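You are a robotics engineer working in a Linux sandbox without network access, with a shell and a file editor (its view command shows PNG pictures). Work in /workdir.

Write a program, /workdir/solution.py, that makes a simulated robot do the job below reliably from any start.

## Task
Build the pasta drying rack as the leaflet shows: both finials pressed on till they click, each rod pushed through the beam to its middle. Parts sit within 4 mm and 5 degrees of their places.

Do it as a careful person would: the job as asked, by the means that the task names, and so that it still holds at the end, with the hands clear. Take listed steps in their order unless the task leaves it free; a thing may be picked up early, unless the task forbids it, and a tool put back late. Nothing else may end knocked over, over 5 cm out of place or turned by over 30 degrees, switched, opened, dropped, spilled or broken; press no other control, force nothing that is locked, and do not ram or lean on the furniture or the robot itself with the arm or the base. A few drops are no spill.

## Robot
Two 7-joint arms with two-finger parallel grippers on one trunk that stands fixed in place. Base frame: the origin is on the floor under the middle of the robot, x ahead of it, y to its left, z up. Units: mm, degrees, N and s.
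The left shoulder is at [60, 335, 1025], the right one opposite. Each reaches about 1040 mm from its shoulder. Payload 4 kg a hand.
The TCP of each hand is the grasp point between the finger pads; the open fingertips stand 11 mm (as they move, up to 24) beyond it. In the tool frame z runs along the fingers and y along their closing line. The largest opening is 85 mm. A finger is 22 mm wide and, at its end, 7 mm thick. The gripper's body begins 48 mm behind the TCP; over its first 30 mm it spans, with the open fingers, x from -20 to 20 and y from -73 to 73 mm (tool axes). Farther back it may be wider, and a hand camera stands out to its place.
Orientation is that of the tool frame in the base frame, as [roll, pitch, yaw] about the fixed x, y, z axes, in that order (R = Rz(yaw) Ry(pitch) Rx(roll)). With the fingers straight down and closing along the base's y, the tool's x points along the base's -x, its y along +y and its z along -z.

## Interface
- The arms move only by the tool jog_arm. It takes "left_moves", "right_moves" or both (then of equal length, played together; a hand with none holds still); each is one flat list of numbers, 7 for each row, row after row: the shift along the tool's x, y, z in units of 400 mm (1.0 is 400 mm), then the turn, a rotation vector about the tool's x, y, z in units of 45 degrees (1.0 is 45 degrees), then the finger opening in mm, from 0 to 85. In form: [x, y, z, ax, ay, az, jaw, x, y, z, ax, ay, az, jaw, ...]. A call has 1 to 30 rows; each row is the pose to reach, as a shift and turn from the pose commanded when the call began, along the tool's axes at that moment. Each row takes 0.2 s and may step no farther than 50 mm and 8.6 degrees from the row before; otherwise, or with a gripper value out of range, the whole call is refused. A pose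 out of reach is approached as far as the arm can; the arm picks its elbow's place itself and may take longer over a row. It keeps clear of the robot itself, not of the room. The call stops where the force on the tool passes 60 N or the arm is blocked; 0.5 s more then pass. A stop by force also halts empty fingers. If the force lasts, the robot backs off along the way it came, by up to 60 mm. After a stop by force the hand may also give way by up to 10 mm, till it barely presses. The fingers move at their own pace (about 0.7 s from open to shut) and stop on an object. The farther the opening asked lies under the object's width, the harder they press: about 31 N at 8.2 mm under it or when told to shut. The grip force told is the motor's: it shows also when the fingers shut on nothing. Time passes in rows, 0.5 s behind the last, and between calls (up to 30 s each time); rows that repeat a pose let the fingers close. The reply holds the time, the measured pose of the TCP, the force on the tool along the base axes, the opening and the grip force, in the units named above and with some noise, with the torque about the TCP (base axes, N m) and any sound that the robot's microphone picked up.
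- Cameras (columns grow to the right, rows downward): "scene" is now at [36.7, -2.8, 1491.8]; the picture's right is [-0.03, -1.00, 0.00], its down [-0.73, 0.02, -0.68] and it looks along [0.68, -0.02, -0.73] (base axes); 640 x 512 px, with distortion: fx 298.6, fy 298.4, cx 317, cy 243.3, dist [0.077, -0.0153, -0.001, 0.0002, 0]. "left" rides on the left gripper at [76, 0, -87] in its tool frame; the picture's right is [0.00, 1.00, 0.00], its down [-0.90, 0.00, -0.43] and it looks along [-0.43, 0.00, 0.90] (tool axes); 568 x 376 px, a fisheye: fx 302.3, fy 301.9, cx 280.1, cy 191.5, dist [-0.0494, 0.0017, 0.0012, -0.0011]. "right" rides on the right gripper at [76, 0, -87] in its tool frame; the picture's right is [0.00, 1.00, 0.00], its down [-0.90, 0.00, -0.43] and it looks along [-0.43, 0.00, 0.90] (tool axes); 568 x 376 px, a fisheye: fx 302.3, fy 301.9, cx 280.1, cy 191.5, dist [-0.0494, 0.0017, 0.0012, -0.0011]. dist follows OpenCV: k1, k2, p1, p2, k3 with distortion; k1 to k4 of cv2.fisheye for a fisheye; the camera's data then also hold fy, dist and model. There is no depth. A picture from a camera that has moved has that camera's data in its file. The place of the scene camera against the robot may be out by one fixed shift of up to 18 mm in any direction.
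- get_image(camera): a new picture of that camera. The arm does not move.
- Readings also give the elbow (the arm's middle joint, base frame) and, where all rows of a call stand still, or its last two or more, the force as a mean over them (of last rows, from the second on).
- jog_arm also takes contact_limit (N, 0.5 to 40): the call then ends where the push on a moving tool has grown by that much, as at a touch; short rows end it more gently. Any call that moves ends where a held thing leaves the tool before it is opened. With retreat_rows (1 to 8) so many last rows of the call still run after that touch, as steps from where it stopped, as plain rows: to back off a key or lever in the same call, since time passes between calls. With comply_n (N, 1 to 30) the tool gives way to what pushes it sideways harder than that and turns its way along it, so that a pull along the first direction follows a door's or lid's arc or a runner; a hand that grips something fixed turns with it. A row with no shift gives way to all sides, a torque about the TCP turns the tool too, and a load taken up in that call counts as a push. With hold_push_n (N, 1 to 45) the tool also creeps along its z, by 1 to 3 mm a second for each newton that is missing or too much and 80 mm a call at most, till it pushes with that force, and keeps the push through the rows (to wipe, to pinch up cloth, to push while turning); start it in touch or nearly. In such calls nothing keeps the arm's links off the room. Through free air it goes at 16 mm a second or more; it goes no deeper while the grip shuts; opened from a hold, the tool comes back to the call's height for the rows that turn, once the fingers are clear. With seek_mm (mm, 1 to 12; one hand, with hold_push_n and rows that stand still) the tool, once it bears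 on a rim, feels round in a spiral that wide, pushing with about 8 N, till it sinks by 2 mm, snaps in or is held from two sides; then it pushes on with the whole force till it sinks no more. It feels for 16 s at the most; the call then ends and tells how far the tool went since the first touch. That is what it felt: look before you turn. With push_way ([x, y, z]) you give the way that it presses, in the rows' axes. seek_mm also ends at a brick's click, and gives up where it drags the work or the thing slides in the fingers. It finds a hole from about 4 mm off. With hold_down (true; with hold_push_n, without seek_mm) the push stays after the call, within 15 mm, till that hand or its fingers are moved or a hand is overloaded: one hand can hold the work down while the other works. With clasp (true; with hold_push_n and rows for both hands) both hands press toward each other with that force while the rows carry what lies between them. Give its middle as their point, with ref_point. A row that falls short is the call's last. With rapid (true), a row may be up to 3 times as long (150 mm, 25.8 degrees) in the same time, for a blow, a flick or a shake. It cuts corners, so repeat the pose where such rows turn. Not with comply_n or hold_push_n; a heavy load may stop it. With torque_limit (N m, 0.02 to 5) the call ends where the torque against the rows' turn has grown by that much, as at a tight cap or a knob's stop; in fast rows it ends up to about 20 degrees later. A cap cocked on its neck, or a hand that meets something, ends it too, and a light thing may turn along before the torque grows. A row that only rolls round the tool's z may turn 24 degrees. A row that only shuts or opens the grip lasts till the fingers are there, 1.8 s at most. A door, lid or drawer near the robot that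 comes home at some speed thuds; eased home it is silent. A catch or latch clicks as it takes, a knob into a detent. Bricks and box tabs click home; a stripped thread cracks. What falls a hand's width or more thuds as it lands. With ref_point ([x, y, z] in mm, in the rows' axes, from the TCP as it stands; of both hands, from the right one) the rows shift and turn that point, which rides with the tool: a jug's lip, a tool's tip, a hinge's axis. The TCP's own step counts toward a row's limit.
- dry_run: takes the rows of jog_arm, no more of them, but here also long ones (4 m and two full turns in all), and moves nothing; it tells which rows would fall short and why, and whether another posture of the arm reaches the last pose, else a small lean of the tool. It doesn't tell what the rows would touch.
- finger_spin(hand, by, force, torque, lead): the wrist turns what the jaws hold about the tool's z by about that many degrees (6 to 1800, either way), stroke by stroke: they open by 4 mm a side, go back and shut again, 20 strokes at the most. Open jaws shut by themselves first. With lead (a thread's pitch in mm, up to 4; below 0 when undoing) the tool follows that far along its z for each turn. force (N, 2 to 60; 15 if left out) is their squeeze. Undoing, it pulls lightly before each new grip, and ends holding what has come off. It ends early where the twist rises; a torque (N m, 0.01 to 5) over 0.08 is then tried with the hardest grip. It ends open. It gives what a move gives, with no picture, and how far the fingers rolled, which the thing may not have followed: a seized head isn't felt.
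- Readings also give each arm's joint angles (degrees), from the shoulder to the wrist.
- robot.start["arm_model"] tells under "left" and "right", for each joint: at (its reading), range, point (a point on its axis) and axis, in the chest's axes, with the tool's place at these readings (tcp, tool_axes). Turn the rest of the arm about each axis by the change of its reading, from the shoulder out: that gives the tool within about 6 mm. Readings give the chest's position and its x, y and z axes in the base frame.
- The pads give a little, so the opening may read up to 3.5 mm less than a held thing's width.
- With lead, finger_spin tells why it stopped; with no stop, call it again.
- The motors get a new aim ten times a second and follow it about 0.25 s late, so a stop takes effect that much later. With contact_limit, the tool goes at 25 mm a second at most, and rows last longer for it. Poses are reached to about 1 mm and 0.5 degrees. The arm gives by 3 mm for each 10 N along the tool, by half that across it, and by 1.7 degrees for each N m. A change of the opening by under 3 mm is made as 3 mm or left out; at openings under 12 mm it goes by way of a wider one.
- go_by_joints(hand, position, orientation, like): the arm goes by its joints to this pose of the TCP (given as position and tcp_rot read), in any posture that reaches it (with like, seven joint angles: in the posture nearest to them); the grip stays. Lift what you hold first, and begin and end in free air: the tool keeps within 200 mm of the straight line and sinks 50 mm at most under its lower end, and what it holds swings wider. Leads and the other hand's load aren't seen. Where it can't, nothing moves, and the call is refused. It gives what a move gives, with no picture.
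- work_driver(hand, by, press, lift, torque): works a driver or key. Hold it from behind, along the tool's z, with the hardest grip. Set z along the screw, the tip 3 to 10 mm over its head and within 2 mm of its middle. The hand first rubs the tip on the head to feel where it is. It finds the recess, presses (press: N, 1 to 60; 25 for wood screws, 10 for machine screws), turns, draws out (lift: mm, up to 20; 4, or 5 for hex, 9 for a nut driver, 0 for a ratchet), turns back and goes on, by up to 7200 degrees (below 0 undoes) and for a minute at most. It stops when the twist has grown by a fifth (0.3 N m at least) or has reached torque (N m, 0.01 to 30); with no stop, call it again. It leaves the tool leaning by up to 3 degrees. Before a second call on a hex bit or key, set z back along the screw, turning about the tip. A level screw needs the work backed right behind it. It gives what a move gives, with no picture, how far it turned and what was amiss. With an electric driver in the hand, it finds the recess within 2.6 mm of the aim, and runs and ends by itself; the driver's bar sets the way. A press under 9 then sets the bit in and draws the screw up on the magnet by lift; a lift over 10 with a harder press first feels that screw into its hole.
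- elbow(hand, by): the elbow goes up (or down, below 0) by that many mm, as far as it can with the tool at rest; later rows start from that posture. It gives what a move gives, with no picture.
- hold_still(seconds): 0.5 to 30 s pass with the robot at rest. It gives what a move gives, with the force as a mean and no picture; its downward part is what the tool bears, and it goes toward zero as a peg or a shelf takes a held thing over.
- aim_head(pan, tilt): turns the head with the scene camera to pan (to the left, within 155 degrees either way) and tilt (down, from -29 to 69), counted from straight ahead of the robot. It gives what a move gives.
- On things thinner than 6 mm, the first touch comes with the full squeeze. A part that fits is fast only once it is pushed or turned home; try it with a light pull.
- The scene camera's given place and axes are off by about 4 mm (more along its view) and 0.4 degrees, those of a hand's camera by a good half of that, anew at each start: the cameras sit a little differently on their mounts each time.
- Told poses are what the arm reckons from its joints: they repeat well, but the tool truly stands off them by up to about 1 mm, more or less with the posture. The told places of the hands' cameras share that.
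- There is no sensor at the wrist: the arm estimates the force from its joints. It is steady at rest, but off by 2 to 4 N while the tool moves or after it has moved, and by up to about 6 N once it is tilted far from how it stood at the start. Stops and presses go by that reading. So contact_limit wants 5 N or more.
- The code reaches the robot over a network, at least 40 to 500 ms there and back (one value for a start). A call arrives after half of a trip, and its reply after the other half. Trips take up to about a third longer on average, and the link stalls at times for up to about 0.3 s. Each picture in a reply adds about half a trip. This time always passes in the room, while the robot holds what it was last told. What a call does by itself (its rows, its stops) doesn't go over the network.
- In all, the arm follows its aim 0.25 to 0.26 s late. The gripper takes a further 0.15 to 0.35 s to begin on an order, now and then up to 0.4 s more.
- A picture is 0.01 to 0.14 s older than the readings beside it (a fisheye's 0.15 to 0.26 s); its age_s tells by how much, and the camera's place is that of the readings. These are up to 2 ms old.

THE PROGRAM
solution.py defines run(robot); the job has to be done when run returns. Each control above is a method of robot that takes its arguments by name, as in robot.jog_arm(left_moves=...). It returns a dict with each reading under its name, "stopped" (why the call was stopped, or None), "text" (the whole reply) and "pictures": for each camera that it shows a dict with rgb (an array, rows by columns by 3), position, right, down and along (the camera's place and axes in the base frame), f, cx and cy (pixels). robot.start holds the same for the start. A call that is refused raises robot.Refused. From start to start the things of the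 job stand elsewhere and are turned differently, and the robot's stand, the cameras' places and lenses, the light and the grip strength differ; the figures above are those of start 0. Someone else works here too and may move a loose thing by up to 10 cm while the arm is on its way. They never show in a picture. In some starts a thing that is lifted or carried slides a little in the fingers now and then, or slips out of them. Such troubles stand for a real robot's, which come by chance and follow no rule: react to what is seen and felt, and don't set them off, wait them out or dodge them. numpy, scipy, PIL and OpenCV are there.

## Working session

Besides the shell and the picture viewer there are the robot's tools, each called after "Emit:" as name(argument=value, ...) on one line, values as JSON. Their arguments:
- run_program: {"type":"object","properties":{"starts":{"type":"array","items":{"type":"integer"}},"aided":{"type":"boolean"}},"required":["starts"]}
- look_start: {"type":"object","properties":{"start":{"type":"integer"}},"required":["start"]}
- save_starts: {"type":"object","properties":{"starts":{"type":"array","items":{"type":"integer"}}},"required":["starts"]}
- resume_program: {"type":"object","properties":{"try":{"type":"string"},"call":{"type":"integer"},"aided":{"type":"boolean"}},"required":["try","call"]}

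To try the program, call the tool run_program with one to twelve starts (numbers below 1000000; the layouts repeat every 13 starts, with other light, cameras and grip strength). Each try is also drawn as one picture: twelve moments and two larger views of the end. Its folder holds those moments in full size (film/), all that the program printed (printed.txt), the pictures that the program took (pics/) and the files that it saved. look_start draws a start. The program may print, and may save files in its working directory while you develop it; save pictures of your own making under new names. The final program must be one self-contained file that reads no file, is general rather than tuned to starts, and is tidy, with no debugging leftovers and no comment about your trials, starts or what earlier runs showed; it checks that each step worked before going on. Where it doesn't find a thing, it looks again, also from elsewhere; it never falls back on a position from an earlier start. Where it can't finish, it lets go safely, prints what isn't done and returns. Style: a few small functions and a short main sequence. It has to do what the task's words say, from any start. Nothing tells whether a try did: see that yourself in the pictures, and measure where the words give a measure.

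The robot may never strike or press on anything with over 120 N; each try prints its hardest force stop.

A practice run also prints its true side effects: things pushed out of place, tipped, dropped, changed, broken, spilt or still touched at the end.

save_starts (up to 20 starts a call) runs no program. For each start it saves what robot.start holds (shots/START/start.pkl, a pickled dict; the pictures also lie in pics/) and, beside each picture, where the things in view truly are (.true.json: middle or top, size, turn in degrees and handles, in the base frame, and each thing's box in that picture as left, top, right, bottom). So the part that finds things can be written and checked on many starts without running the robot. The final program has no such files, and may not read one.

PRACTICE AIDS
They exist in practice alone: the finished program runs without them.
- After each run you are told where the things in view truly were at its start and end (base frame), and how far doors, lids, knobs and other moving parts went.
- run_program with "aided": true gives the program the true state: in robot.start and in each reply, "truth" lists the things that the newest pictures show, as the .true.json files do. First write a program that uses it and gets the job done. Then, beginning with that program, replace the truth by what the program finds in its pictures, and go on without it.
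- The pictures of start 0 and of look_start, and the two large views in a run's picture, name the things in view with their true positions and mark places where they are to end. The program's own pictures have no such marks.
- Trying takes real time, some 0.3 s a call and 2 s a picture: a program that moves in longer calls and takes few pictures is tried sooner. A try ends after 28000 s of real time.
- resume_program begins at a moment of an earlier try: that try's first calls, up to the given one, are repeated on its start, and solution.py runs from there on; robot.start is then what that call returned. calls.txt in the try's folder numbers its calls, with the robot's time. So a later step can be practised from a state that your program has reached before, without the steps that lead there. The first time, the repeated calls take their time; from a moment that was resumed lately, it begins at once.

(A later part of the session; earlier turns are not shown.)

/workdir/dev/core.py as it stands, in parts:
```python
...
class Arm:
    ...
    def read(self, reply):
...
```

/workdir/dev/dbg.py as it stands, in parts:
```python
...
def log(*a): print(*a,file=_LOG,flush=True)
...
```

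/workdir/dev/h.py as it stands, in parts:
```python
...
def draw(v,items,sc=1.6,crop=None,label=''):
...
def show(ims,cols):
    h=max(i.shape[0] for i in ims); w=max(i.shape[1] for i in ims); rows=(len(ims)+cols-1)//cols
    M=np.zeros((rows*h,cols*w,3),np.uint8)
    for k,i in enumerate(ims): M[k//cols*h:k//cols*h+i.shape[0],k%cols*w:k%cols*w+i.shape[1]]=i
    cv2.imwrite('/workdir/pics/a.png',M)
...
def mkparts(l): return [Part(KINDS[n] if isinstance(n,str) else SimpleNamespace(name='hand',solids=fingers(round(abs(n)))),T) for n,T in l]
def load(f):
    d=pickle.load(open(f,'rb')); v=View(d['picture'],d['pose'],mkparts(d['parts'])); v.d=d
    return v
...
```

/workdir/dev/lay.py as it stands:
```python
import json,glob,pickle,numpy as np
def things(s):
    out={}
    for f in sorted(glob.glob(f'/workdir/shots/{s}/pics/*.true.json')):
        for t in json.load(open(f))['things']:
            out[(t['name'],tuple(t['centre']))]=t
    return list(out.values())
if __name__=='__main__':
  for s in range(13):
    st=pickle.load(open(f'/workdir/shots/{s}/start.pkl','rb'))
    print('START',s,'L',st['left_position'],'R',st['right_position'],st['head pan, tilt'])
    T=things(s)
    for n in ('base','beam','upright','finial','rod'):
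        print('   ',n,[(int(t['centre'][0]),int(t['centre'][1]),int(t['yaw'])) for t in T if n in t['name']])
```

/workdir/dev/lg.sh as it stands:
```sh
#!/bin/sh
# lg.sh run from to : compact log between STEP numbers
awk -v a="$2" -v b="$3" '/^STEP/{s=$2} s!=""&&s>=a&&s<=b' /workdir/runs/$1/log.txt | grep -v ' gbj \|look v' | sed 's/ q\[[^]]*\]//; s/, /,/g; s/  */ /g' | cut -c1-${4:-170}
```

Emit:
run_program(starts=[14,15,16,17,18,19,20,21,22,23,24,25], aided=true)

```text
start 14: the program ran to its end; ended at 1340 s after 741 calls; force stops 0; side effects: none; picture: runs/025_start14/film.png
truly, at the start (base frame, mm): pasta rack base middle [806.0, -46.0, 753.0], turned 75.0 degrees; rack upright middle [596.0, 33.0, 754.0], turned -100.0 degrees; rack upright middle [609.0, -210.0, 754.0], turned -82.0 degrees; rack beam middle [670.0, -118.0, 755.0], turned -91.0 degrees; drying rod middle [654.0, 348.0, 756.0], turned -64.0 degrees; drying rod middle [673.0, 310.0, 756.0], turned -64.0 degrees; drying rod middle [691.0, 272.0, 756.0], turned -64.0 degrees; drying rod middle [710.0, 235.0, 756.0], turned -64.0 degrees; drying rod middle [762.0, -378.0, 756.0], turned -106.0 degrees; drying rod middle [750.0, -418.0, 756.0], turned -106.0 degrees; drying rod middle [738.0, -459.0, 756.0], turned -106.0 degrees; drying rod middle [727.0, -499.0, 756.0], turned -106.0 degrees; rack finial middle [524.0, 151.0, 754.0], turned -162.0 degrees; rack finial middle [608.0, -353.0, 754.0], turned -152.0 degrees; rod rest middle [682.0, 291.0, 746.0], turned -64.0 degrees
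truly, at the end (base frame, mm): pasta rack base middle [806.0, -46.0, 753.0], turned 75.0 degrees; rack upright middle [844.0, 99.0, 853.0], turned 165.0 degrees; rack upright middle [768.0, -191.0, 853.0], turned -15.0 degrees; rack beam middle [807.0, -45.0, 932.0], turned 75.0 degrees; drying rod middle [834.0, 67.0, 932.0], turned -104.0 degrees; drying rod middle [831.0, 33.0, 932.0], turned -105.0 degrees; drying rod middle [691.0, 272.0, 756.0], turned -64.0 degrees; drying rod middle [710.0, 235.0, 756.0], turned -64.0 degrees; drying rod middle [762.0, -378.0, 756.0], turned -106.0 degrees; drying rod middle [750.0, -418.0, 756.0], turned -106.0 degrees; drying rod middle [738.0, -459.0, 756.0], turned -106.0 degrees; drying rod middle [727.0, -499.0, 756.0], turned -106.0 degrees; rack finial middle [844.0, 99.0, 961.0], turned 162.0 degrees; rack finial middle [768.0, -191.0, 961.0], turned -168.0 degrees; rod rest middle [744.0, -439.0, 746.0], turned -106.0 degrees
Trouble: the right hand has lost its part
Trouble: the rod does not sit right
Trouble: the rod does not sit right
Trouble: the rod does not sit right
Trouble: the rod does not sit right
Trouble: the rod does not sit right
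Trouble: the rod does not sit right
Stopped: the rod does not sit right
Not done: rod, rod, rod, rod, rod, rod, rod

start 15: the program ran to its end; ended at 1711 s after 1035 calls; force stops 0; side effects: pr rod5 is still touched; picture: runs/025_start15/film.png
truly, at the start (base frame, mm): pasta rack base middle [786.0, 11.0, 753.0], turned -95.0 degrees; rack upright middle [580.0, 111.0, 754.0], turned -90.0 degrees; rack upright middle [571.0, -125.0, 754.0], turned -88.0 degrees; rack beam middle [656.0, 4.0, 755.0], turned -97.0 degrees; drying rod middle [654.0, 387.0, 756.0], turned -65.0 degrees; drying rod middle [671.0, 349.0, 756.0], turned -65.0 degrees; drying rod middle [689.0, 311.0, 756.0], turned -65.0 degrees; drying rod middle [706.0, 273.0, 756.0], turned -65.0 degrees; drying rod middle [747.0, -325.0, 756.0], turned -82.0 degrees; drying rod middle [753.0, -367.0, 756.0], turned -82.0 degrees; drying rod middle [759.0, -409.0, 756.0], turned -82.0 degrees; drying rod middle [764.0, -450.0, 756.0], turned -82.0 degrees; rack finial middle [532.0, 36.0, 754.0], turned 162.0 degrees; rack finial middle [519.0, -56.0, 754.0], turned 128.0 degrees; rod rest middle [756.0, -388.0, 746.0], turned -82.0 degrees
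truly, at the end (base frame, mm): pasta rack base middle [786.0, 11.0, 753.0], turned -95.0 degrees; rack upright middle [799.0, 160.0, 853.0], turned 175.0 degrees; rack upright middle [772.0, -138.0, 853.0], turned -5.0 degrees; rack beam middle [786.0, 11.0, 932.0], turned -95.0 degrees; drying rod middle [787.0, 28.0, 932.0], turned -96.0 degrees; drying rod middle [789.0, 61.0, 932.0], turned -96.0 degrees; drying rod middle [796.0, 126.0, 932.0], turned -95.0 degrees; drying rod middle [792.0, 94.0, 932.0], turned -96.0 degrees; drying rod middle [786.0, -5.0, 932.0], turned -96.0 degrees; drying rod middle [129.0, 2.0, 746.0], turned -39.0 degrees; drying rod middle [780.0, -38.0, 932.0], turned -95.0 degrees; drying rod middle [782.0, -71.0, 932.0], turned -95.0 degrees; rack finial middle [799.0, 160.0, 961.0], turned 157.0 degrees; rack finial middle [772.0, -138.0, 961.0], turned 102.0 degrees; rod rest middle [756.0, -388.0, 746.0], turned -82.0 degrees; rod rest middle [680.0, 330.0, 746.0], turned -65.0 degrees
Trouble: the right hand has lost its part
Trouble: the rod does not sit right
Trouble: the rod does not sit right
Trouble: the rod does not sit right
Trouble: the rod does not sit right
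Trouble: the rod does not sit right
Trouble: the rod does not sit right
Stopped: the rod does not sit right
Not done: rod, rod

start 16: the program ran to its end; ended at 546 s after 275 calls; force stops 0; side effects: none; picture: runs/025_start16/film.png
truly, at the start (base frame, mm): pasta rack base middle [787.0, -65.0, 753.0], turned -87.0 degrees; rack upright middle [570.0, 132.0, 754.0], turned -86.0 degrees; rack upright middle [578.0, -133.0, 754.0], turned -93.0 degrees; rack beam middle [638.0, -83.0, 755.0], turned -87.0 degrees; drying rod middle [732.0, 402.0, 756.0], turned -87.0 degrees; drying rod middle [734.0, 360.0, 756.0], turned -87.0 degrees; drying rod middle [736.0, 318.0, 756.0], turned -87.0 degrees; drying rod middle [738.0, 276.0, 756.0], turned -87.0 degrees; drying rod middle [716.0, -327.0, 756.0], turned -106.0 degrees; drying rod middle [704.0, -368.0, 756.0], turned -106.0 degrees; drying rod middle [692.0, -408.0, 756.0], turned -106.0 degrees; drying rod middle [680.0, -448.0, 756.0], turned -106.0 degrees; rack finial middle [684.0, 139.0, 754.0], turned -162.0 degrees; rack finial middle [521.0, -202.0, 754.0], turned -2.0 degrees; rod rest middle [698.0, -388.0, 746.0], turned -106.0 degrees; rod rest middle [735.0, 339.0, 746.0], turned -87.0 degrees
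truly, at the end (base frame, mm): pasta rack base middle [786.0, -65.0, 753.0], turned -87.0 degrees; rack upright middle [779.0, 85.0, 854.0], turned -178.0 degrees; rack upright middle [794.0, -215.0, 854.0], turned 3.0 degrees; rack beam middle [786.0, -65.0, 932.0], turned -87.0 degrees; drying rod middle [732.0, 402.0, 756.0], turned -87.0 degrees; drying rod middle [734.0, 360.0, 756.0], turned -87.0 degrees; drying rod middle [736.0, 318.0, 756.0], turned -87.0 degrees; drying rod middle [738.0, 276.0, 756.0], turned -87.0 degrees; drying rod middle [716.0, -327.0, 756.0], turned -106.0 degrees; drying rod middle [704.0, -368.0, 756.0], turned -106.0 degrees; drying rod middle [692.0, -408.0, 756.0], turned -106.0 degrees; drying rod middle [680.0, -448.0, 756.0], turned -106.0 degrees; rack finial middle [779.0, 85.0, 961.0], turned 168.0 degrees; rack finial middle [689.0, -251.0, 754.0], turned 118.0 degrees; rod rest middle [698.0, -388.0, 746.0], turned -106.0 degrees; rod rest middle [735.0, 339.0, 746.0], turned -87.0 degrees
Trouble: the right hand has lost its part
Trouble: the finial is not where it should be
Trouble: the finial is not where it should be
Trouble: the finial is not where it should be
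Trouble: the finial is not where it should be
Trouble: the finial is not where it should be
Stopped: the finial is not where it should be
Not done: finial, rod, rod, rod, rod, rod, rod, rod, rod

start 17: the program ran to its end; ended at 1330 s after 674 calls; force stops 0; side effects: none; picture: runs/025_start17/film.png
truly, at the start (base frame, mm): pasta rack base middle [795.0, -35.0, 753.0], turned -107.0 degrees; rack upright middle [574.0, 82.0, 754.0], turned -83.0 degrees; rack upright middle [563.0, -213.0, 754.0], turned -87.0 degrees; rack beam middle [652.0, -14.0, 755.0], turned -88.0 degrees; drying rod middle [766.0, 381.0, 756.0], turned -91.0 degrees; drying rod middle [765.0, 339.0, 756.0], turned -91.0 degrees; drying rod middle [765.0, 297.0, 756.0], turned -91.0 degrees; drying rod middle [764.0, 255.0, 756.0], turned -91.0 degrees; drying rod middle [752.0, -291.0, 756.0], turned -80.0 degrees; drying rod middle [759.0, -332.0, 756.0], turned -80.0 degrees; drying rod middle [767.0, -373.0, 756.0], turned -80.0 degrees; drying rod middle [775.0, -415.0, 756.0], turned -80.0 degrees; rack finial middle [511.0, 54.0, 754.0], turned 124.0 degrees; rack finial middle [496.0, -280.0, 754.0], turned 65.0 degrees; rod rest middle [763.0, -353.0, 746.0], turned -80.0 degrees
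truly, at the end (base frame, mm): pasta rack base middle [795.0, -35.0, 753.0], turned -107.0 degrees; rack upright middle [838.0, 109.0, 853.0], turned 164.0 degrees; rack upright middle [752.0, -179.0, 853.0], turned -17.0 degrees; rack beam middle [795.0, -35.0, 932.0], turned -107.0 degrees; drying rod middle [832.0, 75.0, 932.0], turned -107.0 degrees; drying rod middle [765.0, 339.0, 756.0], turned -91.0 degrees; drying rod middle [765.0, 297.0, 756.0], turned -91.0 degrees; drying rod middle [764.0, 255.0, 756.0], turned -91.0 degrees; drying rod middle [752.0, -291.0, 756.0], turned -80.0 degrees; drying rod middle [759.0, -332.0, 756.0], turned -80.0 degrees; drying rod middle [767.0, -373.0, 756.0], turned -80.0 degrees; drying rod middle [775.0, -415.0, 756.0], turned -80.0 degrees; rack finial middle [838.0, 109.0, 961.0], turned 108.0 degrees; rack finial middle [752.0, -179.0, 961.0], turned 29.0 degrees; rod rest middle [763.0, -353.0, 746.0], turned -80.0 degrees
Trouble: the rod does not sit right
Trouble: the rod does not sit right
Trouble: the rod does not sit right
Trouble: the rod does not sit right
Trouble: the rod does not sit right
Trouble: the rod does not sit right
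Stopped: the rod does not sit right
Not done: rod, rod, rod, rod, rod, rod, rod, rod

start 18: the program ran to its end; ended at 2038 s after 1033 calls; force stops 0; side effects: none; picture: runs/025_start18/film.png
truly, at the start (base frame, mm): pasta rack base middle [830.0, -115.0, 753.0], turned -94.0 degrees; rack upright middle [559.0, 96.0, 754.0], turned -103.0 degrees; rack upright middle [529.0, -180.0, 754.0], turned -88.0 degrees; rack beam middle [660.0, -100.0, 755.0], turned -94.0 degrees; drying rod middle [735.0, 376.0, 756.0], turned -79.0 degrees; drying rod middle [742.0, 334.0, 756.0], turned -79.0 degrees; drying rod middle [750.0, 293.0, 756.0], turned -79.0 degrees; drying rod middle [758.0, 252.0, 756.0], turned -79.0 degrees; drying rod middle [746.0, -367.0, 756.0], turned -73.0 degrees; drying rod middle [758.0, -407.0, 756.0], turned -73.0 degrees; drying rod middle [770.0, -447.0, 756.0], turned -73.0 degrees; drying rod middle [782.0, -487.0, 756.0], turned -73.0 degrees; rack finial middle [724.0, 72.0, 754.0], turned -165.0 degrees; rack finial middle [718.0, -259.0, 754.0], turned 8.0 degrees
truly, at the end (base frame, mm): pasta rack base middle [830.0, -115.0, 753.0], turned -94.0 degrees; rack upright middle [840.0, 35.0, 853.0], turned 176.0 degrees; rack upright middle [821.0, -265.0, 853.0], turned -4.0 degrees; rack beam middle [831.0, -115.0, 932.0], turned -94.0 degrees; drying rod middle [830.0, -98.0, 932.0], turned 86.0 degrees; drying rod middle [833.0, -66.0, 932.0], turned -94.0 degrees; drying rod middle [836.0, 1.0, 932.0], turned -94.0 degrees; drying rod middle [834.0, -32.0, 932.0], turned -94.0 degrees; drying rod middle [829.0, -131.0, 932.0], turned -94.0 degrees; drying rod middle [827.0, -164.0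, 932.0], turned -95.0 degrees; drying rod middle [829.0, -198.0, 932.0], turned -93.0 degrees; drying rod middle [782.0, -487.0, 756.0], turned -73.0 degrees; rack finial middle [840.0, 35.0, 961.0], turned 160.0 degrees; rack finial middle [821.0, -265.0, 961.0], turned 10.0 degrees; rod rest middle [746.0, 314.0, 746.0], turned -80.0 degrees; red tape gun middle [694.0, 614.0, 769.0], turned 10.0 degrees
Trouble: the upright is not where it should be
Trouble: the upright is not where it should be
Trouble: the upright is not where it should be
Trouble: the upright is not where it should be
Trouble: the left hand has lost its part
Trouble: the left hand has lost its part
Trouble: the rod does not sit right
Trouble: the rod does not sit right
Trouble: the rod does not sit right
Trouble: the rod does not sit right
Trouble: the rod does not sit right
Trouble: the rod does not sit right
Stopped: the rod does not sit right
Not done: rod, rod

start 19: the program ran to its end; ended at 1189 s after 714 calls; force stops 0; side effects: none; picture: runs/025_start19/film.png
truly, at the start (base frame, mm): pasta rack base middle [772.0, -65.0, 753.0], turned -102.0 degrees; rack upright middle [566.0, 126.0, 754.0], turned -93.0 degrees; rack upright middle [568.0, -169.0, 754.0], turned -94.0 degrees; rack beam middle [630.0, 7.0, 755.0], turned -88.0 degrees; drying rod middle [665.0, 406.0, 756.0], turned -96.0 degrees; drying rod middle [661.0, 364.0, 756.0], turned -96.0 degrees; drying rod middle [656.0, 322.0, 756.0], turned -96.0 degrees; drying rod middle [652.0, 280.0, 756.0], turned -96.0 degrees; drying rod middle [727.0, -367.0, 756.0], turned -55.0 degrees; drying rod middle [751.0, -401.0, 756.0], turned -55.0 degrees; drying rod middle [775.0, -435.0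, 756.0], turned -55.0 degrees; drying rod middle [799.0, -470.0, 756.0], turned -55.0 degrees; rack finial middle [509.0, 147.0, 754.0], turned 64.0 degrees; rack finial middle [619.0, -211.0, 754.0], turned -93.0 degrees; rod rest middle [658.0, 343.0, 746.0], turned -96.0 degrees; rod rest middle [763.0, -418.0, 746.0], turned -55.0 degrees
truly, at the end (base frame, mm): pasta rack base middle [771.0, -65.0, 753.0], turned -102.0 degrees; rack upright middle [803.0, 82.0, 853.0], turned 168.0 degrees; rack upright middle [740.0, -211.0, 853.0], turned -12.0 degrees; rack beam middle [771.0, -64.0, 932.0], turned -102.0 degrees; drying rod middle [795.0, 49.0, 932.0], turned -102.0 degrees; drying rod middle [792.0, 16.0, 932.0], turned -102.0 degrees; drying rod middle [656.0, 322.0, 756.0], turned -96.0 degrees; drying rod middle [652.0, 281.0, 756.0], turned -96.0 degrees; drying rod middle [727.0, -367.0, 756.0], turned -55.0 degrees; drying rod middle [751.0, -401.0, 756.0], turned -55.0 degrees; drying rod middle [775.0, -435.0, 756.0], turned -55.0 degrees; drying rod middle [799.0, -470.0, 756.0], turned -55.0 degrees; rack finial middle [803.0, 82.0, 961.0], turned 52.0 degrees; rack finial middle [740.0, -211.0, 961.0], turned -106.0 degrees; rod rest middle [658.0, 344.0, 746.0], turned -96.0 degrees
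Trouble: the finial is not where it should be
Trouble: the rod does not sit right
Trouble: the rod does not sit right
Trouble: the rod does not sit right
Trouble: the rod does not sit right
Trouble: the rod does not sit right
Trouble: the rod does not sit right
Stopped: the rod does not sit right
Not done: rod, rod, rod, rod, rod, rod, rod

start 20: the program ran to its end; ended at 1493 s after 722 calls; force stops 0; side effects: none; picture: runs/025_start20/film.png
truly, at the start (base frame, mm): pasta rack base middle [831.0, -152.0, 753.0], turned -82.0 degrees; rack upright middle [584.0, 1.0, 754.0], turned -89.0 degrees; rack upright middle [591.0, -260.0, 754.0], turned -85.0 degrees; rack beam middle [661.0, -188.0, 755.0], turned -93.0 degrees; drying rod middle [664.0, 299.0, 756.0], turned -70.0 degrees; drying rod middle [679.0, 259.0, 756.0], turned -70.0 degrees; drying rod middle [693.0, 220.0, 756.0], turned -70.0 degrees; drying rod middle [707.0, 180.0, 756.0], turned -70.0 degrees; drying rod middle [689.0, -441.0, 756.0], turned -112.0 degrees; drying rod middle [674.0, -480.0, 756.0], turned -112.0 degrees; drying rod middle [658.0, -519.0, 756.0], turned -112.0 degrees; drying rod middle [643.0, -558.0, 756.0], turned -112.0 degrees; rack finial middle [529.0, 14.0, 754.0], turned -53.0 degrees; rack finial middle [525.0, -195.0, 754.0], turned -7.0 degrees; rod rest middle [686.0, 239.0, 746.0], turned -70.0 degrees; rod rest middle [666.0, -500.0, 746.0], turned -112.0 degrees
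truly, at the end (base frame, mm): pasta rack base middle [831.0, -152.0, 753.0], turned -82.0 degrees; rack upright middle [811.0, -3.0, 853.0], turned -173.0 degrees; rack upright middle [851.0, -300.0, 853.0], turned 8.0 degrees; rack beam middle [831.0, -151.0, 932.0], turned 98.0 degrees; drying rod middle [664.0, 299.0, 756.0], turned -70.0 degrees; drying rod middle [819.0, -36.0, 932.0], turned -82.0 degrees; drying rod middle [693.0, 220.0, 756.0], turned -70.0 degrees; drying rod middle [707.0, 180.0, 756.0], turned -70.0 degrees; drying rod middle [689.0, -441.0, 756.0], turned -112.0 degrees; drying rod middle [674.0, -480.0, 756.0], turned -112.0 degrees; drying rod middle [658.0, -519.0, 756.0], turned -112.0 degrees; drying rod middle [643.0, -558.0, 756.0], turned -112.0 degrees; rack finial middle [811.0, -3.0, 961.0], turned -46.0 degrees; rack finial middle [851.0, -300.0, 961.0], turned -62.0 degrees; rod rest middle [666.0, -500.0, 746.0], turned -112.0 degrees; rod rest middle [686.0, 239.0, 746.0], turned -70.0 degrees
Trouble: the upright is not where it should be
Trouble: the upright is not where it should be
Trouble: the upright is not where it should be
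Trouble: the rod does not sit right
Trouble: the rod does not sit right
Trouble: the rod does not sit right
Trouble: the rod does not sit right
Trouble: the rod does not sit right
Trouble: the rod does not sit right
Stopped: the rod does not sit right
Not done: rod, rod, rod, rod, rod, rod, rod, rod

start 21: the program ran to its end; ended at 2263 s after 1130 calls; force stops 0; side effects: none; picture: runs/025_start21/film.png
truly, at the start (base frame, mm): pasta rack base middle [829.0, 10.0, 753.0], turned -79.0 degrees; rack upright middle [603.0, 144.0, 754.0], turned -79.0 degrees; rack upright middle [634.0, -144.0, 754.0], turned -83.0 degrees; rack beam middle [691.0, -24.0, 755.0], turned -90.0 degrees; drying rod middle [748.0, 427.0, 756.0], turned -78.0 degrees; drying rod middle [757.0, 386.0, 756.0], turned -78.0 degrees; drying rod middle [765.0, 345.0, 756.0], turned -78.0 degrees; drying rod middle [774.0, 303.0, 756.0], turned -78.0 degrees; drying rod middle [699.0, -342.0, 756.0], turned -80.0 degrees; drying rod middle [707.0, -384.0, 756.0], turned -80.0 degrees; drying rod middle [714.0, -425.0, 756.0], turned -80.0 degrees; drying rod middle [721.0, -466.0, 756.0], turned -80.0 degrees; rack finial middle [673.0, 213.0, 754.0], turned -54.0 degrees; rack finial middle [764.0, -256.0, 754.0], turned 22.0 degrees; rod rest middle [761.0, 365.0, 746.0], turned -78.0 degrees
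truly, at the end (base frame, mm): pasta rack base middle [830.0, 10.0, 753.0], turned -79.0 degrees; rack upright middle [801.0, 157.0, 853.0], turned -169.0 degrees; rack upright middle [859.0, -137.0, 853.0], turned 11.0 degrees; rack beam middle [830.0, 10.0, 932.0], turned -79.0 degrees; drying rod middle [804.0, 123.0, 932.0], turned -79.0 degrees; drying rod middle [817.0, 92.0, 932.0], turned -80.0 degrees; drying rod middle [817.0, 58.0, 932.0], turned -79.0 degrees; drying rod middle [824.0, 26.0, 932.0], turned -80.0 degrees; drying rod middle [834.0, -6.0, 932.0], turned -79.0 degrees; drying rod middle [837.0, -39.0, 932.0], turned -80.0 degrees; drying rod middle [843.0, -71.0, 932.0], turned -80.0 degrees; drying rod middle [851.0, -104.0, 932.0], turned -79.0 degrees; rack finial middle [801.0, 157.0, 961.0], turned -71.0 degrees; rack finial middle [859.0, -137.0, 961.0], turned 2.0 degrees; rod rest middle [710.0, -404.0, 746.0], turned -80.0 degrees
Trouble: the upright is not where it should be
Trouble: the rod does not sit right
Trouble: the rod does not sit right
Trouble: the rod does not sit right
Trouble: the rod does not sit right
Trouble: the rod does not sit right
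Trouble: the rod does not sit right
Stopped: the rod does not sit right
Not done: rod, rod, rod

start 22: the program ran to its end; ended at 1382 s after 658 calls; force stops 0; side effects: none; picture: runs/025_start22/film.png
truly, at the start (base frame, mm): pasta rack base middle [792.0, 12.0, 753.0], turned -71.0 degrees; rack upright middle [573.0, 146.0, 754.0], turned -83.0 degrees; rack upright middle [548.0, -100.0, 754.0], turned -93.0 degrees; rack beam middle [651.0, -19.0, 755.0], turned -90.0 degrees; drying rod middle [681.0, 403.0, 756.0], turned -61.0 degrees; drying rod middle [702.0, 366.0, 756.0], turned -61.0 degrees; drying rod middle [722.0, 330.0, 756.0], turned -61.0 degrees; drying rod middle [743.0, 293.0, 756.0], turned -61.0 degrees; drying rod middle [767.0, -332.0, 756.0], turned -89.0 degrees; drying rod middle [767.0, -374.0, 756.0], turned -89.0 degrees; drying rod middle [768.0, -416.0, 756.0], turned -89.0 degrees; drying rod middle [768.0, -458.0, 756.0], turned -89.0 degrees; rack finial middle [513.0, 210.0, 754.0], turned -93.0 degrees; rack finial middle [854.0, -227.0, 754.0], turned 7.0 degrees; rod rest middle [712.0, 348.0, 746.0], turned -61.0 degrees
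truly, at the end (base frame, mm): pasta rack base middle [792.0, 12.0, 753.0], turned -71.0 degrees; rack upright middle [742.0, 154.0, 853.0], turned -161.0 degrees; rack upright middle [842.0, -129.0, 853.0], turned 19.0 degrees; rack beam middle [793.0, 12.0, 932.0], turned -71.0 degrees; drying rod middle [681.0, 403.0, 756.0], turned -61.0 degrees; drying rod middle [757.0, 122.0, 932.0], turned -71.0 degrees; drying rod middle [722.0, 330.0, 756.0], turned -61.0 degrees; drying rod middle [743.0, 293.0, 756.0], turned -61.0 degrees; drying rod middle [767.0, -332.0, 756.0], turned -89.0 degrees; drying rod middle [767.0, -374.0, 756.0], turned -89.0 degrees; drying rod middle [768.0, -416.0, 756.0], turned -89.0 degrees; drying rod middle [768.0, -458.0, 756.0], turned -89.0 degrees; rack finial middle [742.0, 154.0, 961.0], turned -114.0 degrees; rack finial middle [842.0, -129.0, 961.0], turned 16.0 degrees; rod rest middle [767.0, -395.0, 746.0], turned -89.0 degrees; rod rest middle [712.0, 348.0, 746.0], turned -61.0 degrees
Trouble: the rod does not sit right
Trouble: the rod does not sit right
Trouble: the rod does not sit right
Trouble: the rod does not sit right
Trouble: the rod does not sit right
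Trouble: the rod does not sit right
Stopped: the rod does not sit right
Not done: rod, rod, rod, rod, rod, rod, rod, rod

start 23: the program ran to its end; ended at 1230 s after 674 calls; force stops 0; side effects: none; picture: runs/025_start23/film.png
truly, at the start (base frame, mm): pasta rack base middle [779.0, -65.0, 753.0], turned 75.0 degrees; rack upright middle [558.0, -14.0, 754.0], turned -88.0 degrees; rack upright middle [580.0, -252.0, 754.0], turned -90.0 degrees; rack beam middle [628.0, -139.0, 755.0], turned -90.0 degrees; drying rod middle [653.0, 294.0, 756.0], turned -90.0 degrees; drying rod middle [653.0, 252.0, 756.0], turned -90.0 degrees; drying rod middle [652.0, 210.0, 756.0], turned -90.0 degrees; drying rod middle [652.0, 168.0, 756.0], turned -90.0 degrees; drying rod middle [651.0, -419.0, 756.0], turned -72.0 degrees; drying rod middle [664.0, -459.0, 756.0], turned -72.0 degrees; drying rod middle [677.0, -499.0, 756.0], turned -72.0 degrees; drying rod middle [689.0, -539.0, 756.0], turned -72.0 degrees; rack finial middle [644.0, 107.0, 754.0], turned 53.0 degrees; rack finial middle [532.0, -186.0, 754.0], turned -87.0 degrees; rod rest middle [653.0, 231.0, 746.0], turned -90.0 degrees; rod rest middle [670.0, -479.0, 746.0], turned -72.0 degrees
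truly, at the end (base frame, mm): pasta rack base middle [779.0, -65.0, 753.0], turned 75.0 degrees; rack upright middle [817.0, 80.0, 853.0], turned 165.0 degrees; rack upright middle [741.0, -210.0, 853.0], turned -15.0 degrees; rack beam middle [779.0, -65.0, 932.0], turned -105.0 degrees; drying rod middle [653.0, 294.0, 756.0], turned -90.0 degrees; drying rod middle [653.0, 252.0, 756.0], turned -90.0 degrees; drying rod middle [652.0, 210.0, 756.0], turned -90.0 degrees; drying rod middle [812.0, 46.0, 932.0], turned -105.0 degrees; drying rod middle [651.0, -419.0, 756.0], turned -72.0 degrees; drying rod middle [664.0, -459.0, 756.0], turned -72.0 degrees; drying rod middle [677.0, -499.0, 756.0], turned -72.0 degrees; drying rod middle [689.0, -539.0, 756.0], turned -72.0 degrees; rack finial middle [817.0, 80.0, 961.0], turned 40.0 degrees; rack finial middle [741.0, -210.0, 961.0], turned -60.0 degrees; rod rest middle [653.0, 231.0, 746.0], turned -90.0 degrees; red tape gun middle [694.0, 564.0, 769.0], turned 10.0 degrees
Trouble: the rod does not sit right
Trouble: the rod does not sit right
Trouble: the rod does not sit right
Trouble: the rod does not sit right
Trouble: the rod does not sit right
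Trouble: the rod does not sit right
Stopped: the rod does not sit right
Not done: rod, rod, rod, rod, rod, rod, rod, rod

start 24: the program ran to its end; ended at 1510 s after 783 calls; force stops 0; side effects: none; picture: runs/025_start24/film.png
truly, at the start (base frame, mm): pasta rack base middle [790.0, 42.0, 753.0], turned 101.0 degrees; rack upright middle [609.0, 127.0, 754.0], turned -81.0 degrees; rack upright middle [549.0, -160.0, 754.0], turned -81.0 degrees; rack beam middle [670.0, 13.0, 755.0], turned -90.0 degrees; drying rod middle [717.0, 420.0, 756.0], turned -98.0 degrees; drying rod middle [711.0, 378.0, 756.0], turned -98.0 degrees; drying rod middle [705.0, 336.0, 756.0], turned -98.0 degrees; drying rod middle [699.0, 295.0, 756.0], turned -98.0 degrees; drying rod middle [660.0, -319.0, 756.0], turned -99.0 degrees; drying rod middle [653.0, -360.0, 756.0], turned -99.0 degrees; drying rod middle [646.0, -402.0, 756.0], turned -99.0 degrees; drying rod middle [639.0, -443.0, 756.0], turned -99.0 degrees; rack finial middle [580.0, -14.0, 754.0], turned -92.0 degrees; rack finial middle [816.0, -191.0, 754.0], turned -102.0 degrees; rod rest middle [708.0, 357.0, 746.0], turned -98.0 degrees
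truly, at the end (base frame, mm): pasta rack base middle [790.0, 42.0, 753.0], turned 101.0 degrees; rack upright middle [760.0, 189.0, 853.0], turned -168.0 degrees; rack upright middle [820.0, -105.0, 853.0], turned 11.0 degrees; rack beam middle [790.0, 41.0, 932.0], turned -79.0 degrees; drying rod middle [767.0, 155.0, 932.0], turned -78.0 degrees; drying rod middle [778.0, 122.0, 932.0], turned -79.0 degrees; drying rod middle [705.0, 337.0, 756.0], turned -98.0 degrees; drying rod middle [699.0, 295.0, 756.0], turned -98.0 degrees; drying rod middle [660.0, -319.0, 756.0], turned -99.0 degrees; drying rod middle [653.0, -360.0, 756.0], turned -99.0 degrees; drying rod middle [646.0, -402.0, 756.0], turned -99.0 degrees; drying rod middle [639.0, -443.0, 756.0], turned -99.0 degrees; rack finial middle [760.0, 189.0, 961.0], turned -84.0 degrees; rack finial middle [820.0, -105.0, 961.0], turned -104.0 degrees; rod rest middle [650.0, -381.0, 746.0], turned -99.0 degrees; rod rest middle [708.0, 357.0, 746.0], turned -98.0 degrees
Trouble: the upright is not where it should be
Trouble: the rod does not sit right
Trouble: the rod does not sit right
Trouble: the rod does not sit right
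Trouble: the rod does not sit right
Trouble: the rod does not sit right
Trouble: the rod does not sit right
Stopped: the rod does not sit right
Not done: rod, rod, rod, rod, rod, rod, rod

start 25: the program ran to its end; ended at 1870 s after 1011 calls; force stops 0; side effects: none; picture: runs/025_start25/film.png
truly, at the start (base frame, mm): pasta rack base middle [453.0, 621.0, 753.0], turned -38.0 degrees; rack upright middle [260.0, 557.0, 754.0], turned -50.0 degrees; rack upright middle [430.0, 384.0, 754.0], turned -46.0 degrees; rack beam middle [440.0, 462.0, 755.0], turned -44.0 degrees; drying rod middle [122.0, 844.0, 756.0], turned -53.0 degrees; drying rod middle [148.0, 811.0, 756.0], turned -53.0 degrees; drying rod middle [173.0, 777.0, 756.0], turned -53.0 degrees; drying rod middle [199.0, 744.0, 756.0], turned -53.0 degrees; drying rod middle [693.0, 403.0, 756.0], turned -12.0 degrees; drying rod middle [734.0, 394.0, 756.0], turned -12.0 degrees; drying rod middle [775.0, 385.0, 756.0], turned -12.0 degrees; drying rod middle [816.0, 377.0, 756.0], turned -12.0 degrees; rack finial middle [281.0, 451.0, 754.0], turned 37.0 degrees; rack finial middle [491.0, 237.0, 754.0], turned -143.0 degrees; pasta rack leaflet middle [697.0, 758.0, 873.0], turned -49.0 degrees; rod rest middle [754.0, 390.0, 746.0], turned -12.0 degrees
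truly, at the end (base frame, mm): pasta rack base middle [453.0, 621.0, 753.0], turned -38.0 degrees; rack upright middle [334.0, 712.0, 853.0], turned 142.0 degrees; rack upright middle [571.0, 529.0, 853.0], turned 52.0 degrees; rack beam middle [452.0, 621.0, 932.0], turned 142.0 degrees; drying rod middle [364.0, 694.0, 932.0], turned -38.0 degrees; drying rod middle [389.0, 672.0, 932.0], turned 142.0 degrees; drying rod middle [414.0, 652.0, 932.0], turned 142.0 degrees; drying rod middle [441.0, 632.0, 932.0], turned 142.0 degrees; drying rod middle [467.0, 612.0, 932.0], turned -38.0 degrees; drying rod middle [492.0, 591.0, 932.0], turned -38.0 degrees; drying rod middle [520.0, 573.0, 932.0], turned -38.0 degrees; drying rod middle [816.0, 377.0, 756.0], turned -12.0 degrees; rack finial middle [334.0, 712.0, 961.0], turned -95.0 degrees; rack finial middle [571.0, 529.0, 961.0], turned -137.0 degrees; rod rest middle [160.0, 794.0, 746.0], turned -53.0 degrees; red tape gun middle [-50.0, 1031.0, 769.0], turned 55.0 degrees
Trouble: the rod does not sit right
Trouble: the rod does not sit right
Trouble: the rod does not sit right
Trouble: the rod does not sit right
Trouble: the rod does not sit right
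Trouble: the rod does not sit right
Stopped: the rod does not sit right
Not done: rod, rod
```

```bash
cd /workdir; sh dev/lg.sh 025_start17 5 5 140 | grep -v ' fit .* base+' | sed 's/T bas[^|]*| //; s/| fin[^|X]*//g' | head -75
```

```text
STEP 5 rod 179
 > plan_taking
 < plan_taking ('left',(-72,54,0),[764.0,380.2,756.0,-0.0,0.0,-0.8])
 346.8 l move [692.1,380.8,806.9] F[-0.2,1.3,-3.1] w27.6/0.1 e[-0.4,0.4,0.5,0.1,0.2,0.1] 
 bea [795,-35,932] -107 0 X 
 fit v28 rod s4 share 1.00 d[1.9,1.9,0.1,0.0,0.0,0.3] at [765.9,382.1,756.1] 0.0s
 349.1 l move [694.2,383.0,807.4] F[-0.4,-0.7,-2.2] w27.6/0.1 e[0.0,-0.2,0.4,0.4,-0.3,0.2] 
 351.2 l move [694.1,382.7,770.1] F[0.7,-1.5,-2.4] w27.6/0.1 e[0.5,0.1,-0.1,-0.1,-0.1,-0.3] cl 
 352.5 l move [694.0,382.7,769.8] F[0.3,-1.5,-2.2] w11.5/43.9 
 354.6 l move [693.0,381.8,860.4] F[0.0,-1.1,-2.1] w11.5/43.8 e[0.1,1.0,-1.2,-0.2,0.1,0.4] 
 357.6 l move [595.2,146.6,980.9] F[1.2,-1.4,-2.7] w11.5/43.8 e[0.5,0.2,0.8,-0.1,-0.1,-0.1] 
 bea [795,-35,932] -107 0 | rod [663,126,966] -107 90 X 
 fit v29 rod s7 share 0.96 d[-1.9,-0.1,1.3,-0.1,0.8,0.1] at [664.2,126.0,966.0] 0.0s
 > line_up
 360.9 l move [641.9,132.1,947.0] F[0.3,-2.8,-3.4] w11.5/43.8 e[-0.4,-0.1,0.8,0.2,0.1,0.4] 
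 bea [795,-35,932] -107 0 | rod [710,111,933] -107 90 X 
 fit v30 rod s7 share 0.95 d[-0.7,0.1,0.4,0.0,0.3,-0.0] at [710.4,112.0,931.7] 0.0s
 363.9 l move [646.0,131.1,949.8] F[-0.8,-0.8,-2.5] w11.5/43.8 e[0.7,-0.2,-0.7,-0.0,-0.1,0.0] 
 > start_rod
 365.4 l move [659.5,126.9,948.5] F[-3.6,0.3,-1.6] w11.5/44.6 e[-0.9,-0.0,-0.6,-0.0,0.2,0.0] cl 
 bea [802,-37,932] -107 2 | rod [728,106,933] -107 89 X 
 fit v31 beam+2 s1 share 0.94 d[0.2,-0.1,0.4,0.0,2.3,-0.4] at [803.2,-36.4,932.6] 0.1s
 < start_rod False
 367.9 l move [642.2,132.6,948.1] F[2.6,-0.6,-2.7] w11.5/44.1 e[-0.1,-0.5,1.1,-0.0,-0.1,-0.0] 
 > line_up
 368.8 l move [640.6,131.6,949.6] F[2.7,-0.7,-2.9] w11.5/43.6 e[0.3,0.9,-0.8,-0.0,-0.0,0.0] 
 bea [795,-35,932] -107 0 | rod [709,111,934] -107 89 X 
 fit v32 rod s7 share 0.95 d[-0.4,0.0,0.1,0.0,0.4,-0.0] at [709.5,111.4,932.9] 0.0s
 371.5 l move [647.0,131.1,949.7] F[1.0,-1.8,-3.4] w11.5/43.8 e[0.3,-0.4,0.6,-0.0,0.3,-0.1] 
 372.4 l move [645.8,130.9,949.5] F[0.4,-0.8,-3.7] w11.5/44.5 e[-0.6,0.2,-0.2,-0.0,-0.2,0.0] 
 373.2 l move [646.8,130.7,950.7] F[0.5,-1.0,-4.5] w11.5/44.2 e[1.0,0.1,-0.1,-0.0,-0.2,0.0] 
 374.1 l move [645.7,131.1,949.2] F[-0.2,-1.7,-4.5] w11.5/43.8 e[-0.9,0.0,-0.1,-0.0,-0.3,0.0] 
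 374.9 l move [646.5,130.6,949.8] F[-1.2,-1.4,-2.9] w11.5/43.6 e[0.1,0.3,0.3,0.4,0.2,-0.4] 
 375.8 l move [646.9,131.3,950.0] F[-1.6,-1.2,-3.5] w11.5/44.0 e[0.4,-0.5,0.3,-0.1,0.2,-0.1] 
 > start_rod
 377.2 l move [660.4,126.8,949.7] F[-0.9,-1.4,-3.4] w11.5/43.7 e[-0.3,-0.1,-0.1,-0.1,0.1,-0.1] cl 
 bea [795,-35,932] -107 0 | rod [728,106,934] -107 89 X 
 fit v33 beam+2 s1 share 0.92 d[0.4,-0.3,-0.2,-0.0,-0.1,0.0] at [796.3,-34.4,932.7] 0.1s
 380.1 l move [668.4,123.8,949.2] F[-0.6,-1.8,-2.4] w11.5/44.5 e[-1.0,0.5,-0.2,-0.0,0.0,-0.1] cl 
 < start_rod True
 > slide_rod
 381.0 l move [670.1,124.0,956.4] F[0.5,-0.7,-4.1] w11.5/43.5 e[0.6,-0.1,0.6,0.0,-0.3,0.1] 
 386.4 l move [759.5,97.3,953.1] F[-1.5,-0.2,-3.6] w11.5/43.9 e[-0.3,-0.0,-0.4,-0.2,0.2,0.1] cl 
 387.3 l move [758.7,97.5,950.3] F[0.5,-1.1,-5.1] w11.5/44.0 e[0.1,0.0,-0.4,0.1,0.1,0.2] 
 388.6 l move [758.8,97.7,950.6] F[0.0,-0.4,-3.2] w28.5/0.1 
 390.8 l move [675.0,122.3,1016.7] F[1.1,-2.9,-0.5] w28.5/0.0 e[-0.1,-0.2,0.3,-0.1,-0.1,0.0] 
 bea [795,-35,932] -107 0 X 116:-7.2
 > sight_seated
 fit v34 rod s6 share 0.97 d[-5.0,0.3,-0.0,0.0,0.0,0.0] at [823.0,78.6,933.2] 0.0s
 fit v34 rod s2 share 0.97 d[-0.1,0.3,-0.0,0.0,0.0,0.0] at [823.0,78.6,933.2] 0.0s
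 < sight_seated [-6.8,115.8,178.5,0.0,0.0,0.0]
 > nudge_rod
 398.4 l move [645.2,130.6,1024.3] F[-0.4,-2.3,-0.6] w0.0/35.8 e[0.5,0.7,-0.5,0.2,-0.3,-0.1] 
 bea [795,-35,932] -107 0 X 116:-7.2
 402.2 l move [700.2,115.5,941.2] F[-0.2,-0.5,-1.7] w0.0/35.0 e[-0.1,0.2,0.0,-0.1,-0.2,0.3] 
 403.9 l move [713.7,111.6,941.4] F[-0.3,0.0,-2.8] w0.0/34.0 e[-0.3,-0.1,-0.4,-0.0,0.1,-0.0] cl 
 404.7 l move [700.5,115.8,940.8] F[-2.8,0.9,-2.2] w0.0/35.9 e[-0.1,-0.1,0.5,-0.0,0.2,-0.0] 
 406.8 l move [645.6,131.6,1024.2] F[-1.3,-0.4,-0.5] w0.0/34.9 e[0.5,-0.4,-0.3,-0.0,-0.3,0.1] 
 bea [795,-35,932] -107 0 X 116:1.0
 > sight_seated
 fit v36 rod s6 share 0.76 d[-5.2,0.1,-0.0,0.0,-0.0,-0.3] at [818.0,80.6,932.6] 0.0s
 fit v36 rod s2 share 0.75 d[-0.1,0.1,-0.0,0.0,-0.0,-0.3] at [817.9,80.6,932.6] 0.0s
 < sight_seated [-12.1,115.7,178.5,0.0,-0.0,-0.3]
 > nudge_rod
 411.4 l move [639.8,133.6,1023.0] F[0.2,-1.9,-1.1] w0.0/35.0 e[-0.7,0.5,-0.1,0.0,-0.2,-0.0] 
 bea [795,-35,932] -107 0 X 116:1.0
 415.0 l move [696.1,117.7,942.1] F[0.4,-0.1,-1.5] w0.0/35.4 e[1.0,-0.4,0.1,-0.1,0.1,0.0] 
 417.1 l move [713.9,111.5,941.8] F[-0.3,-0.3,-3.2] w0.0/35.0 e[0.1,-0.3,-0.2,-0.1,0.1,-0.0] cl 
 418.1 l move [694.5,117.0,942.5] F[-0.6,-0.1,-1.9] w0.0/35.5 e[0.2,0.7,-1.0,-0.1,0.2,0.0] 
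 420.2 l move [640.9,133.5,1022.8] F[-2.7,0.3,-2.0] w0.0/34.8 e[0.0,0.3,0.7,0.3,-0.2,0.3] 
 bea [795,-35,932] -107 0 X 116:2.3
 > sight_seated
 fit v38 rod s6 share 0.76 d[-2.3,0.1,-0.0,-0.0,-0.0,-0.7] at [815.1,81.0,932.8] 0.0s
 fit v38 rod s2 share 0.75 d[0.5,0.1,-0.0,0.0,0.0,-0.7] at [815.6,80.9,932.3] 0.0s
 < sight_seated [-13.8,115.8,178.0,0.0,-1.9,-0.7]
```

```bash
cd /workdir/dev; cat > sv.py <<'EOF'
# sv.py run view[:fit] ... : draw saved views with before (red) / after (green) outlines
from h import *
ims=[]; run=sys.argv[1]; sc=float(os.environ.get('SC',1.5))
for a in sys.argv[2:]:
    n,*k=a.split(':'); v=load(f'/workdir/runs/{run}/v{int(n):03d}.pkl'); items=[]; lab=a
    for i in map(int,k):
        f=v.d['fits'][i]; parts=mkparts(f['parts']); v.parts=mkparts(f['others'])+parts
        items+=[(parts,f['move'],(0,255,0))]; lab+=' %s %.2f'%(f['name'],f['share'])
    ims.append(draw(v,items,sc,label=lab))
show(ims,int(os.environ.get('COLS',2)))
EOF
python sv.py 025_start17 34:-1 36:-1 36 35:0
```

```text
(no output)
```

View /workdir/pics/a.png

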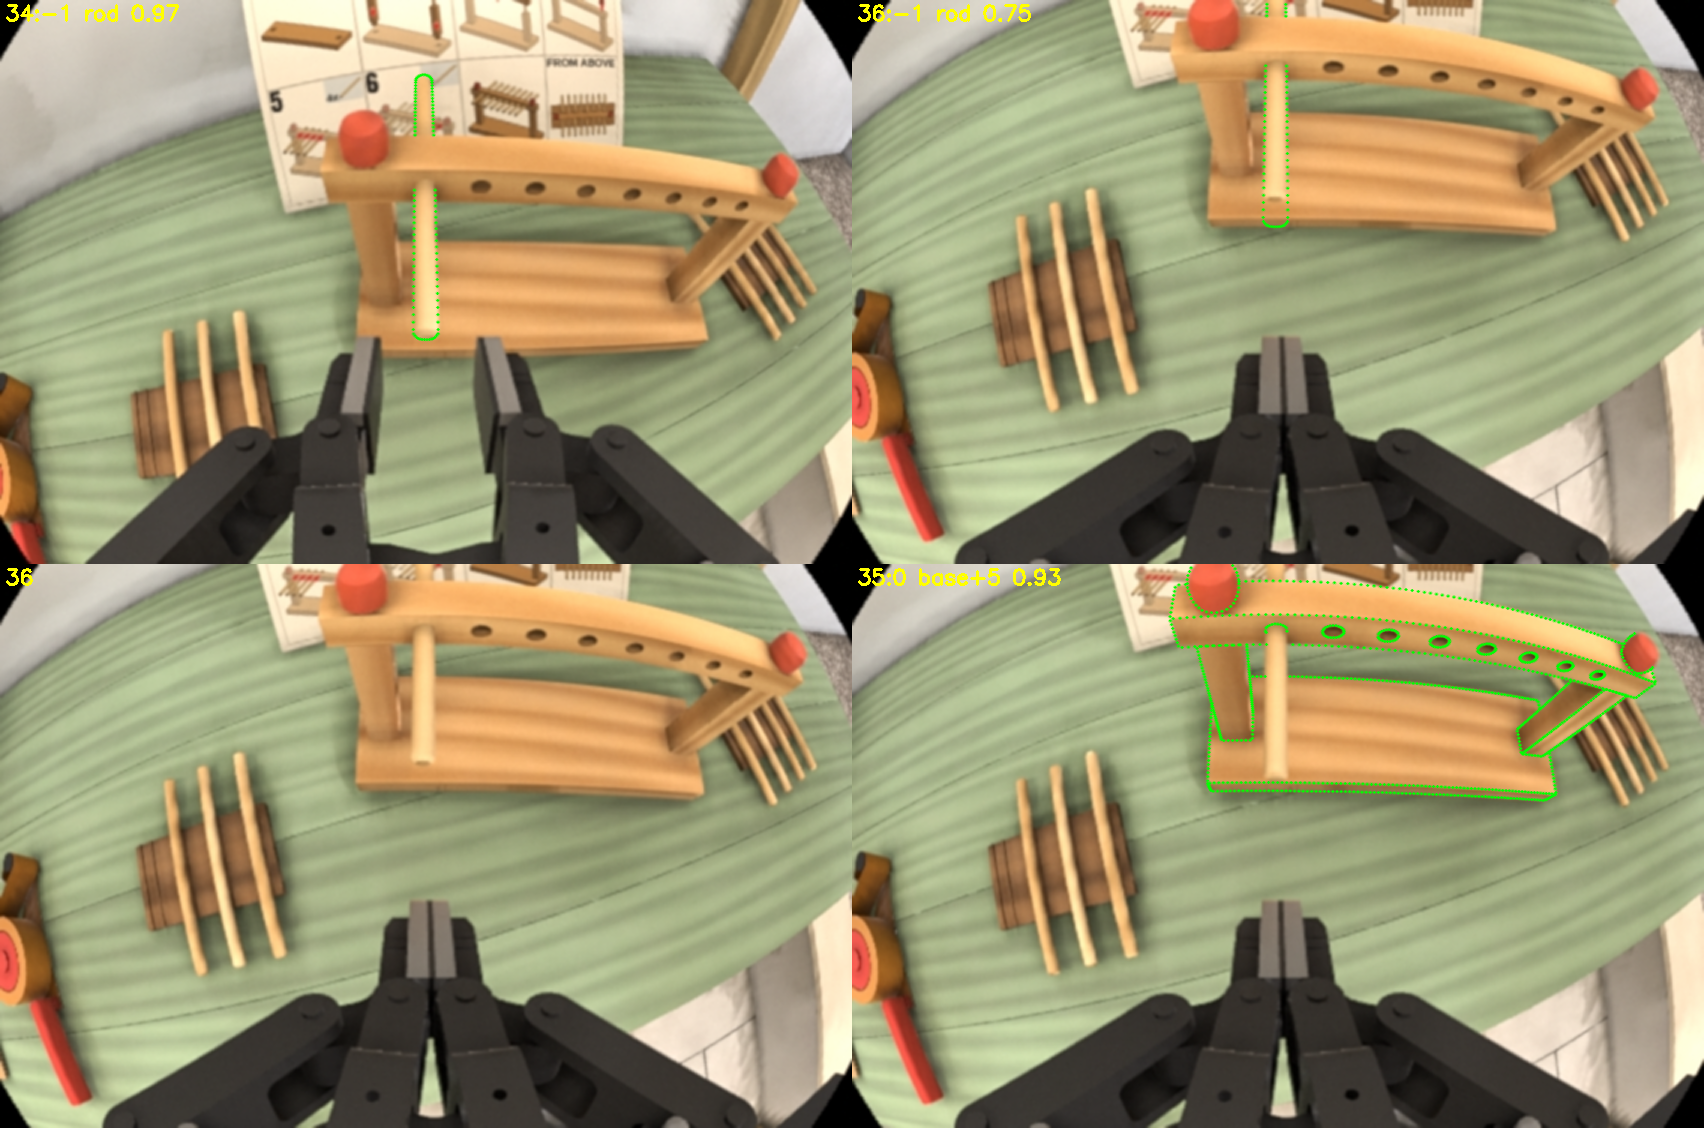

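```bash
cd /workdir; cat > dev/st1.py <<'EOF'
import re,glob,sys
for d in sorted(glob.glob('/workdir/runs/%s_*'%sys.argv[1])):
    L=open(d+'/log.txt').read().split('\n'); xs={}; out=[]; last=''; seen=set()
    for l in L:
        if l.startswith('STEP'): last='O' if last=='TR' else ''
        if l.startswith('TROUBLE'): last='TR'
        if '> nudge_rod' in l: last='N'
        if '> slide_rod' in l: last='S'
        if l.startswith('      T ') : xs={int(a):float(b) for a,b in re.findall(r'(-?\d+):(-?[\d.]+)',l.split(' X ')[-1])}
        if '< sight_seated' in l and xs:
            v=eval(l.split('sight_seated')[1]); k=[y for y in xs if abs(y-v[1])<8]
            if k and abs(v[2]-178.5)<5:
                key=(round(v[1]/33+3.5),last)
                if key in seen: continue
                seen.add(key); out.append('%s%.1f(%+.1f)'%(last,xs[k[0]],v[0]-xs[k[0]]))
    print(d[-2:],' '.join(out))
EOF
python dev/st1.py 025
```

```text
14 S-1.0(-0.4) S-5.3(+0.6) N0.8(-10.0) O3.0(-14.3)
15 S0.8(-0.8) S-0.2(-0.4) S-1.4(-0.4) S-0.5(+0.2) S-1.6(-0.8) N1.4(-0.2) S-0.7(-0.5) S-5.8(+0.1) N2.2(-14.9) O3.2(-16.9)
16 
17 S-7.2(+0.4) N1.0(-13.1) O2.3(-20.8)
18 S-3.0(+3.6) S-1.8(+1.0) S-1.4(+0.9) S-1.2(+0.1) S-0.9(+0.3) S0.4(-0.5) S-1.3(-3.3) N2.8(-15.5) O3.8(-21.0)
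19 S0.2(+0.6) S-1.2(-2.1) N2.9(+0.0) O3.9(-15.0)
20 S-3.9(-1.8) N4.1(-13.9) O4.1(-23.4)
21 S-0.8(-0.1) S0.5(-0.8) S-1.6(+0.2) S-0.9(-0.3) S-0.1(-0.3) S-1.3(+0.4) S-2.7(+1.4) S-0.2(-0.5) -1.1(+9.0) N1.9(-0.4) N-3.0(+0.6) N-2.4(+5.8) N-2.6(-0.2) N-1.9(+5.1) N-2.5(+2.0) N-2.9(+1.1) N-1.1(-0.1) -2.4(+8.2) O1.9(-8.6)
22 S-4.6(+0.9) N0.8(-9.1) O1.8(-20.6)
23 S-6.1(+0.4) N3.1(-11.2) O3.1(-18.3)
24 S-1.0(+0.9) S-3.4(+0.6) N2.7(-11.5) O2.7(-14.9)
25 S-6.5(+1.0) N0.7(+0.8) S3.2(+1.1) N1.6(-0.3) S-12.4(+1.0) N1.2(+0.6) S-6.5(+0.1) N1.3(+0.1) S-3.5(-0.2) N2.3(-0.8) S-1.0(-0.3) S-4.4(-0.4) N1.4(-14.2) O4.2(-18.3)
```

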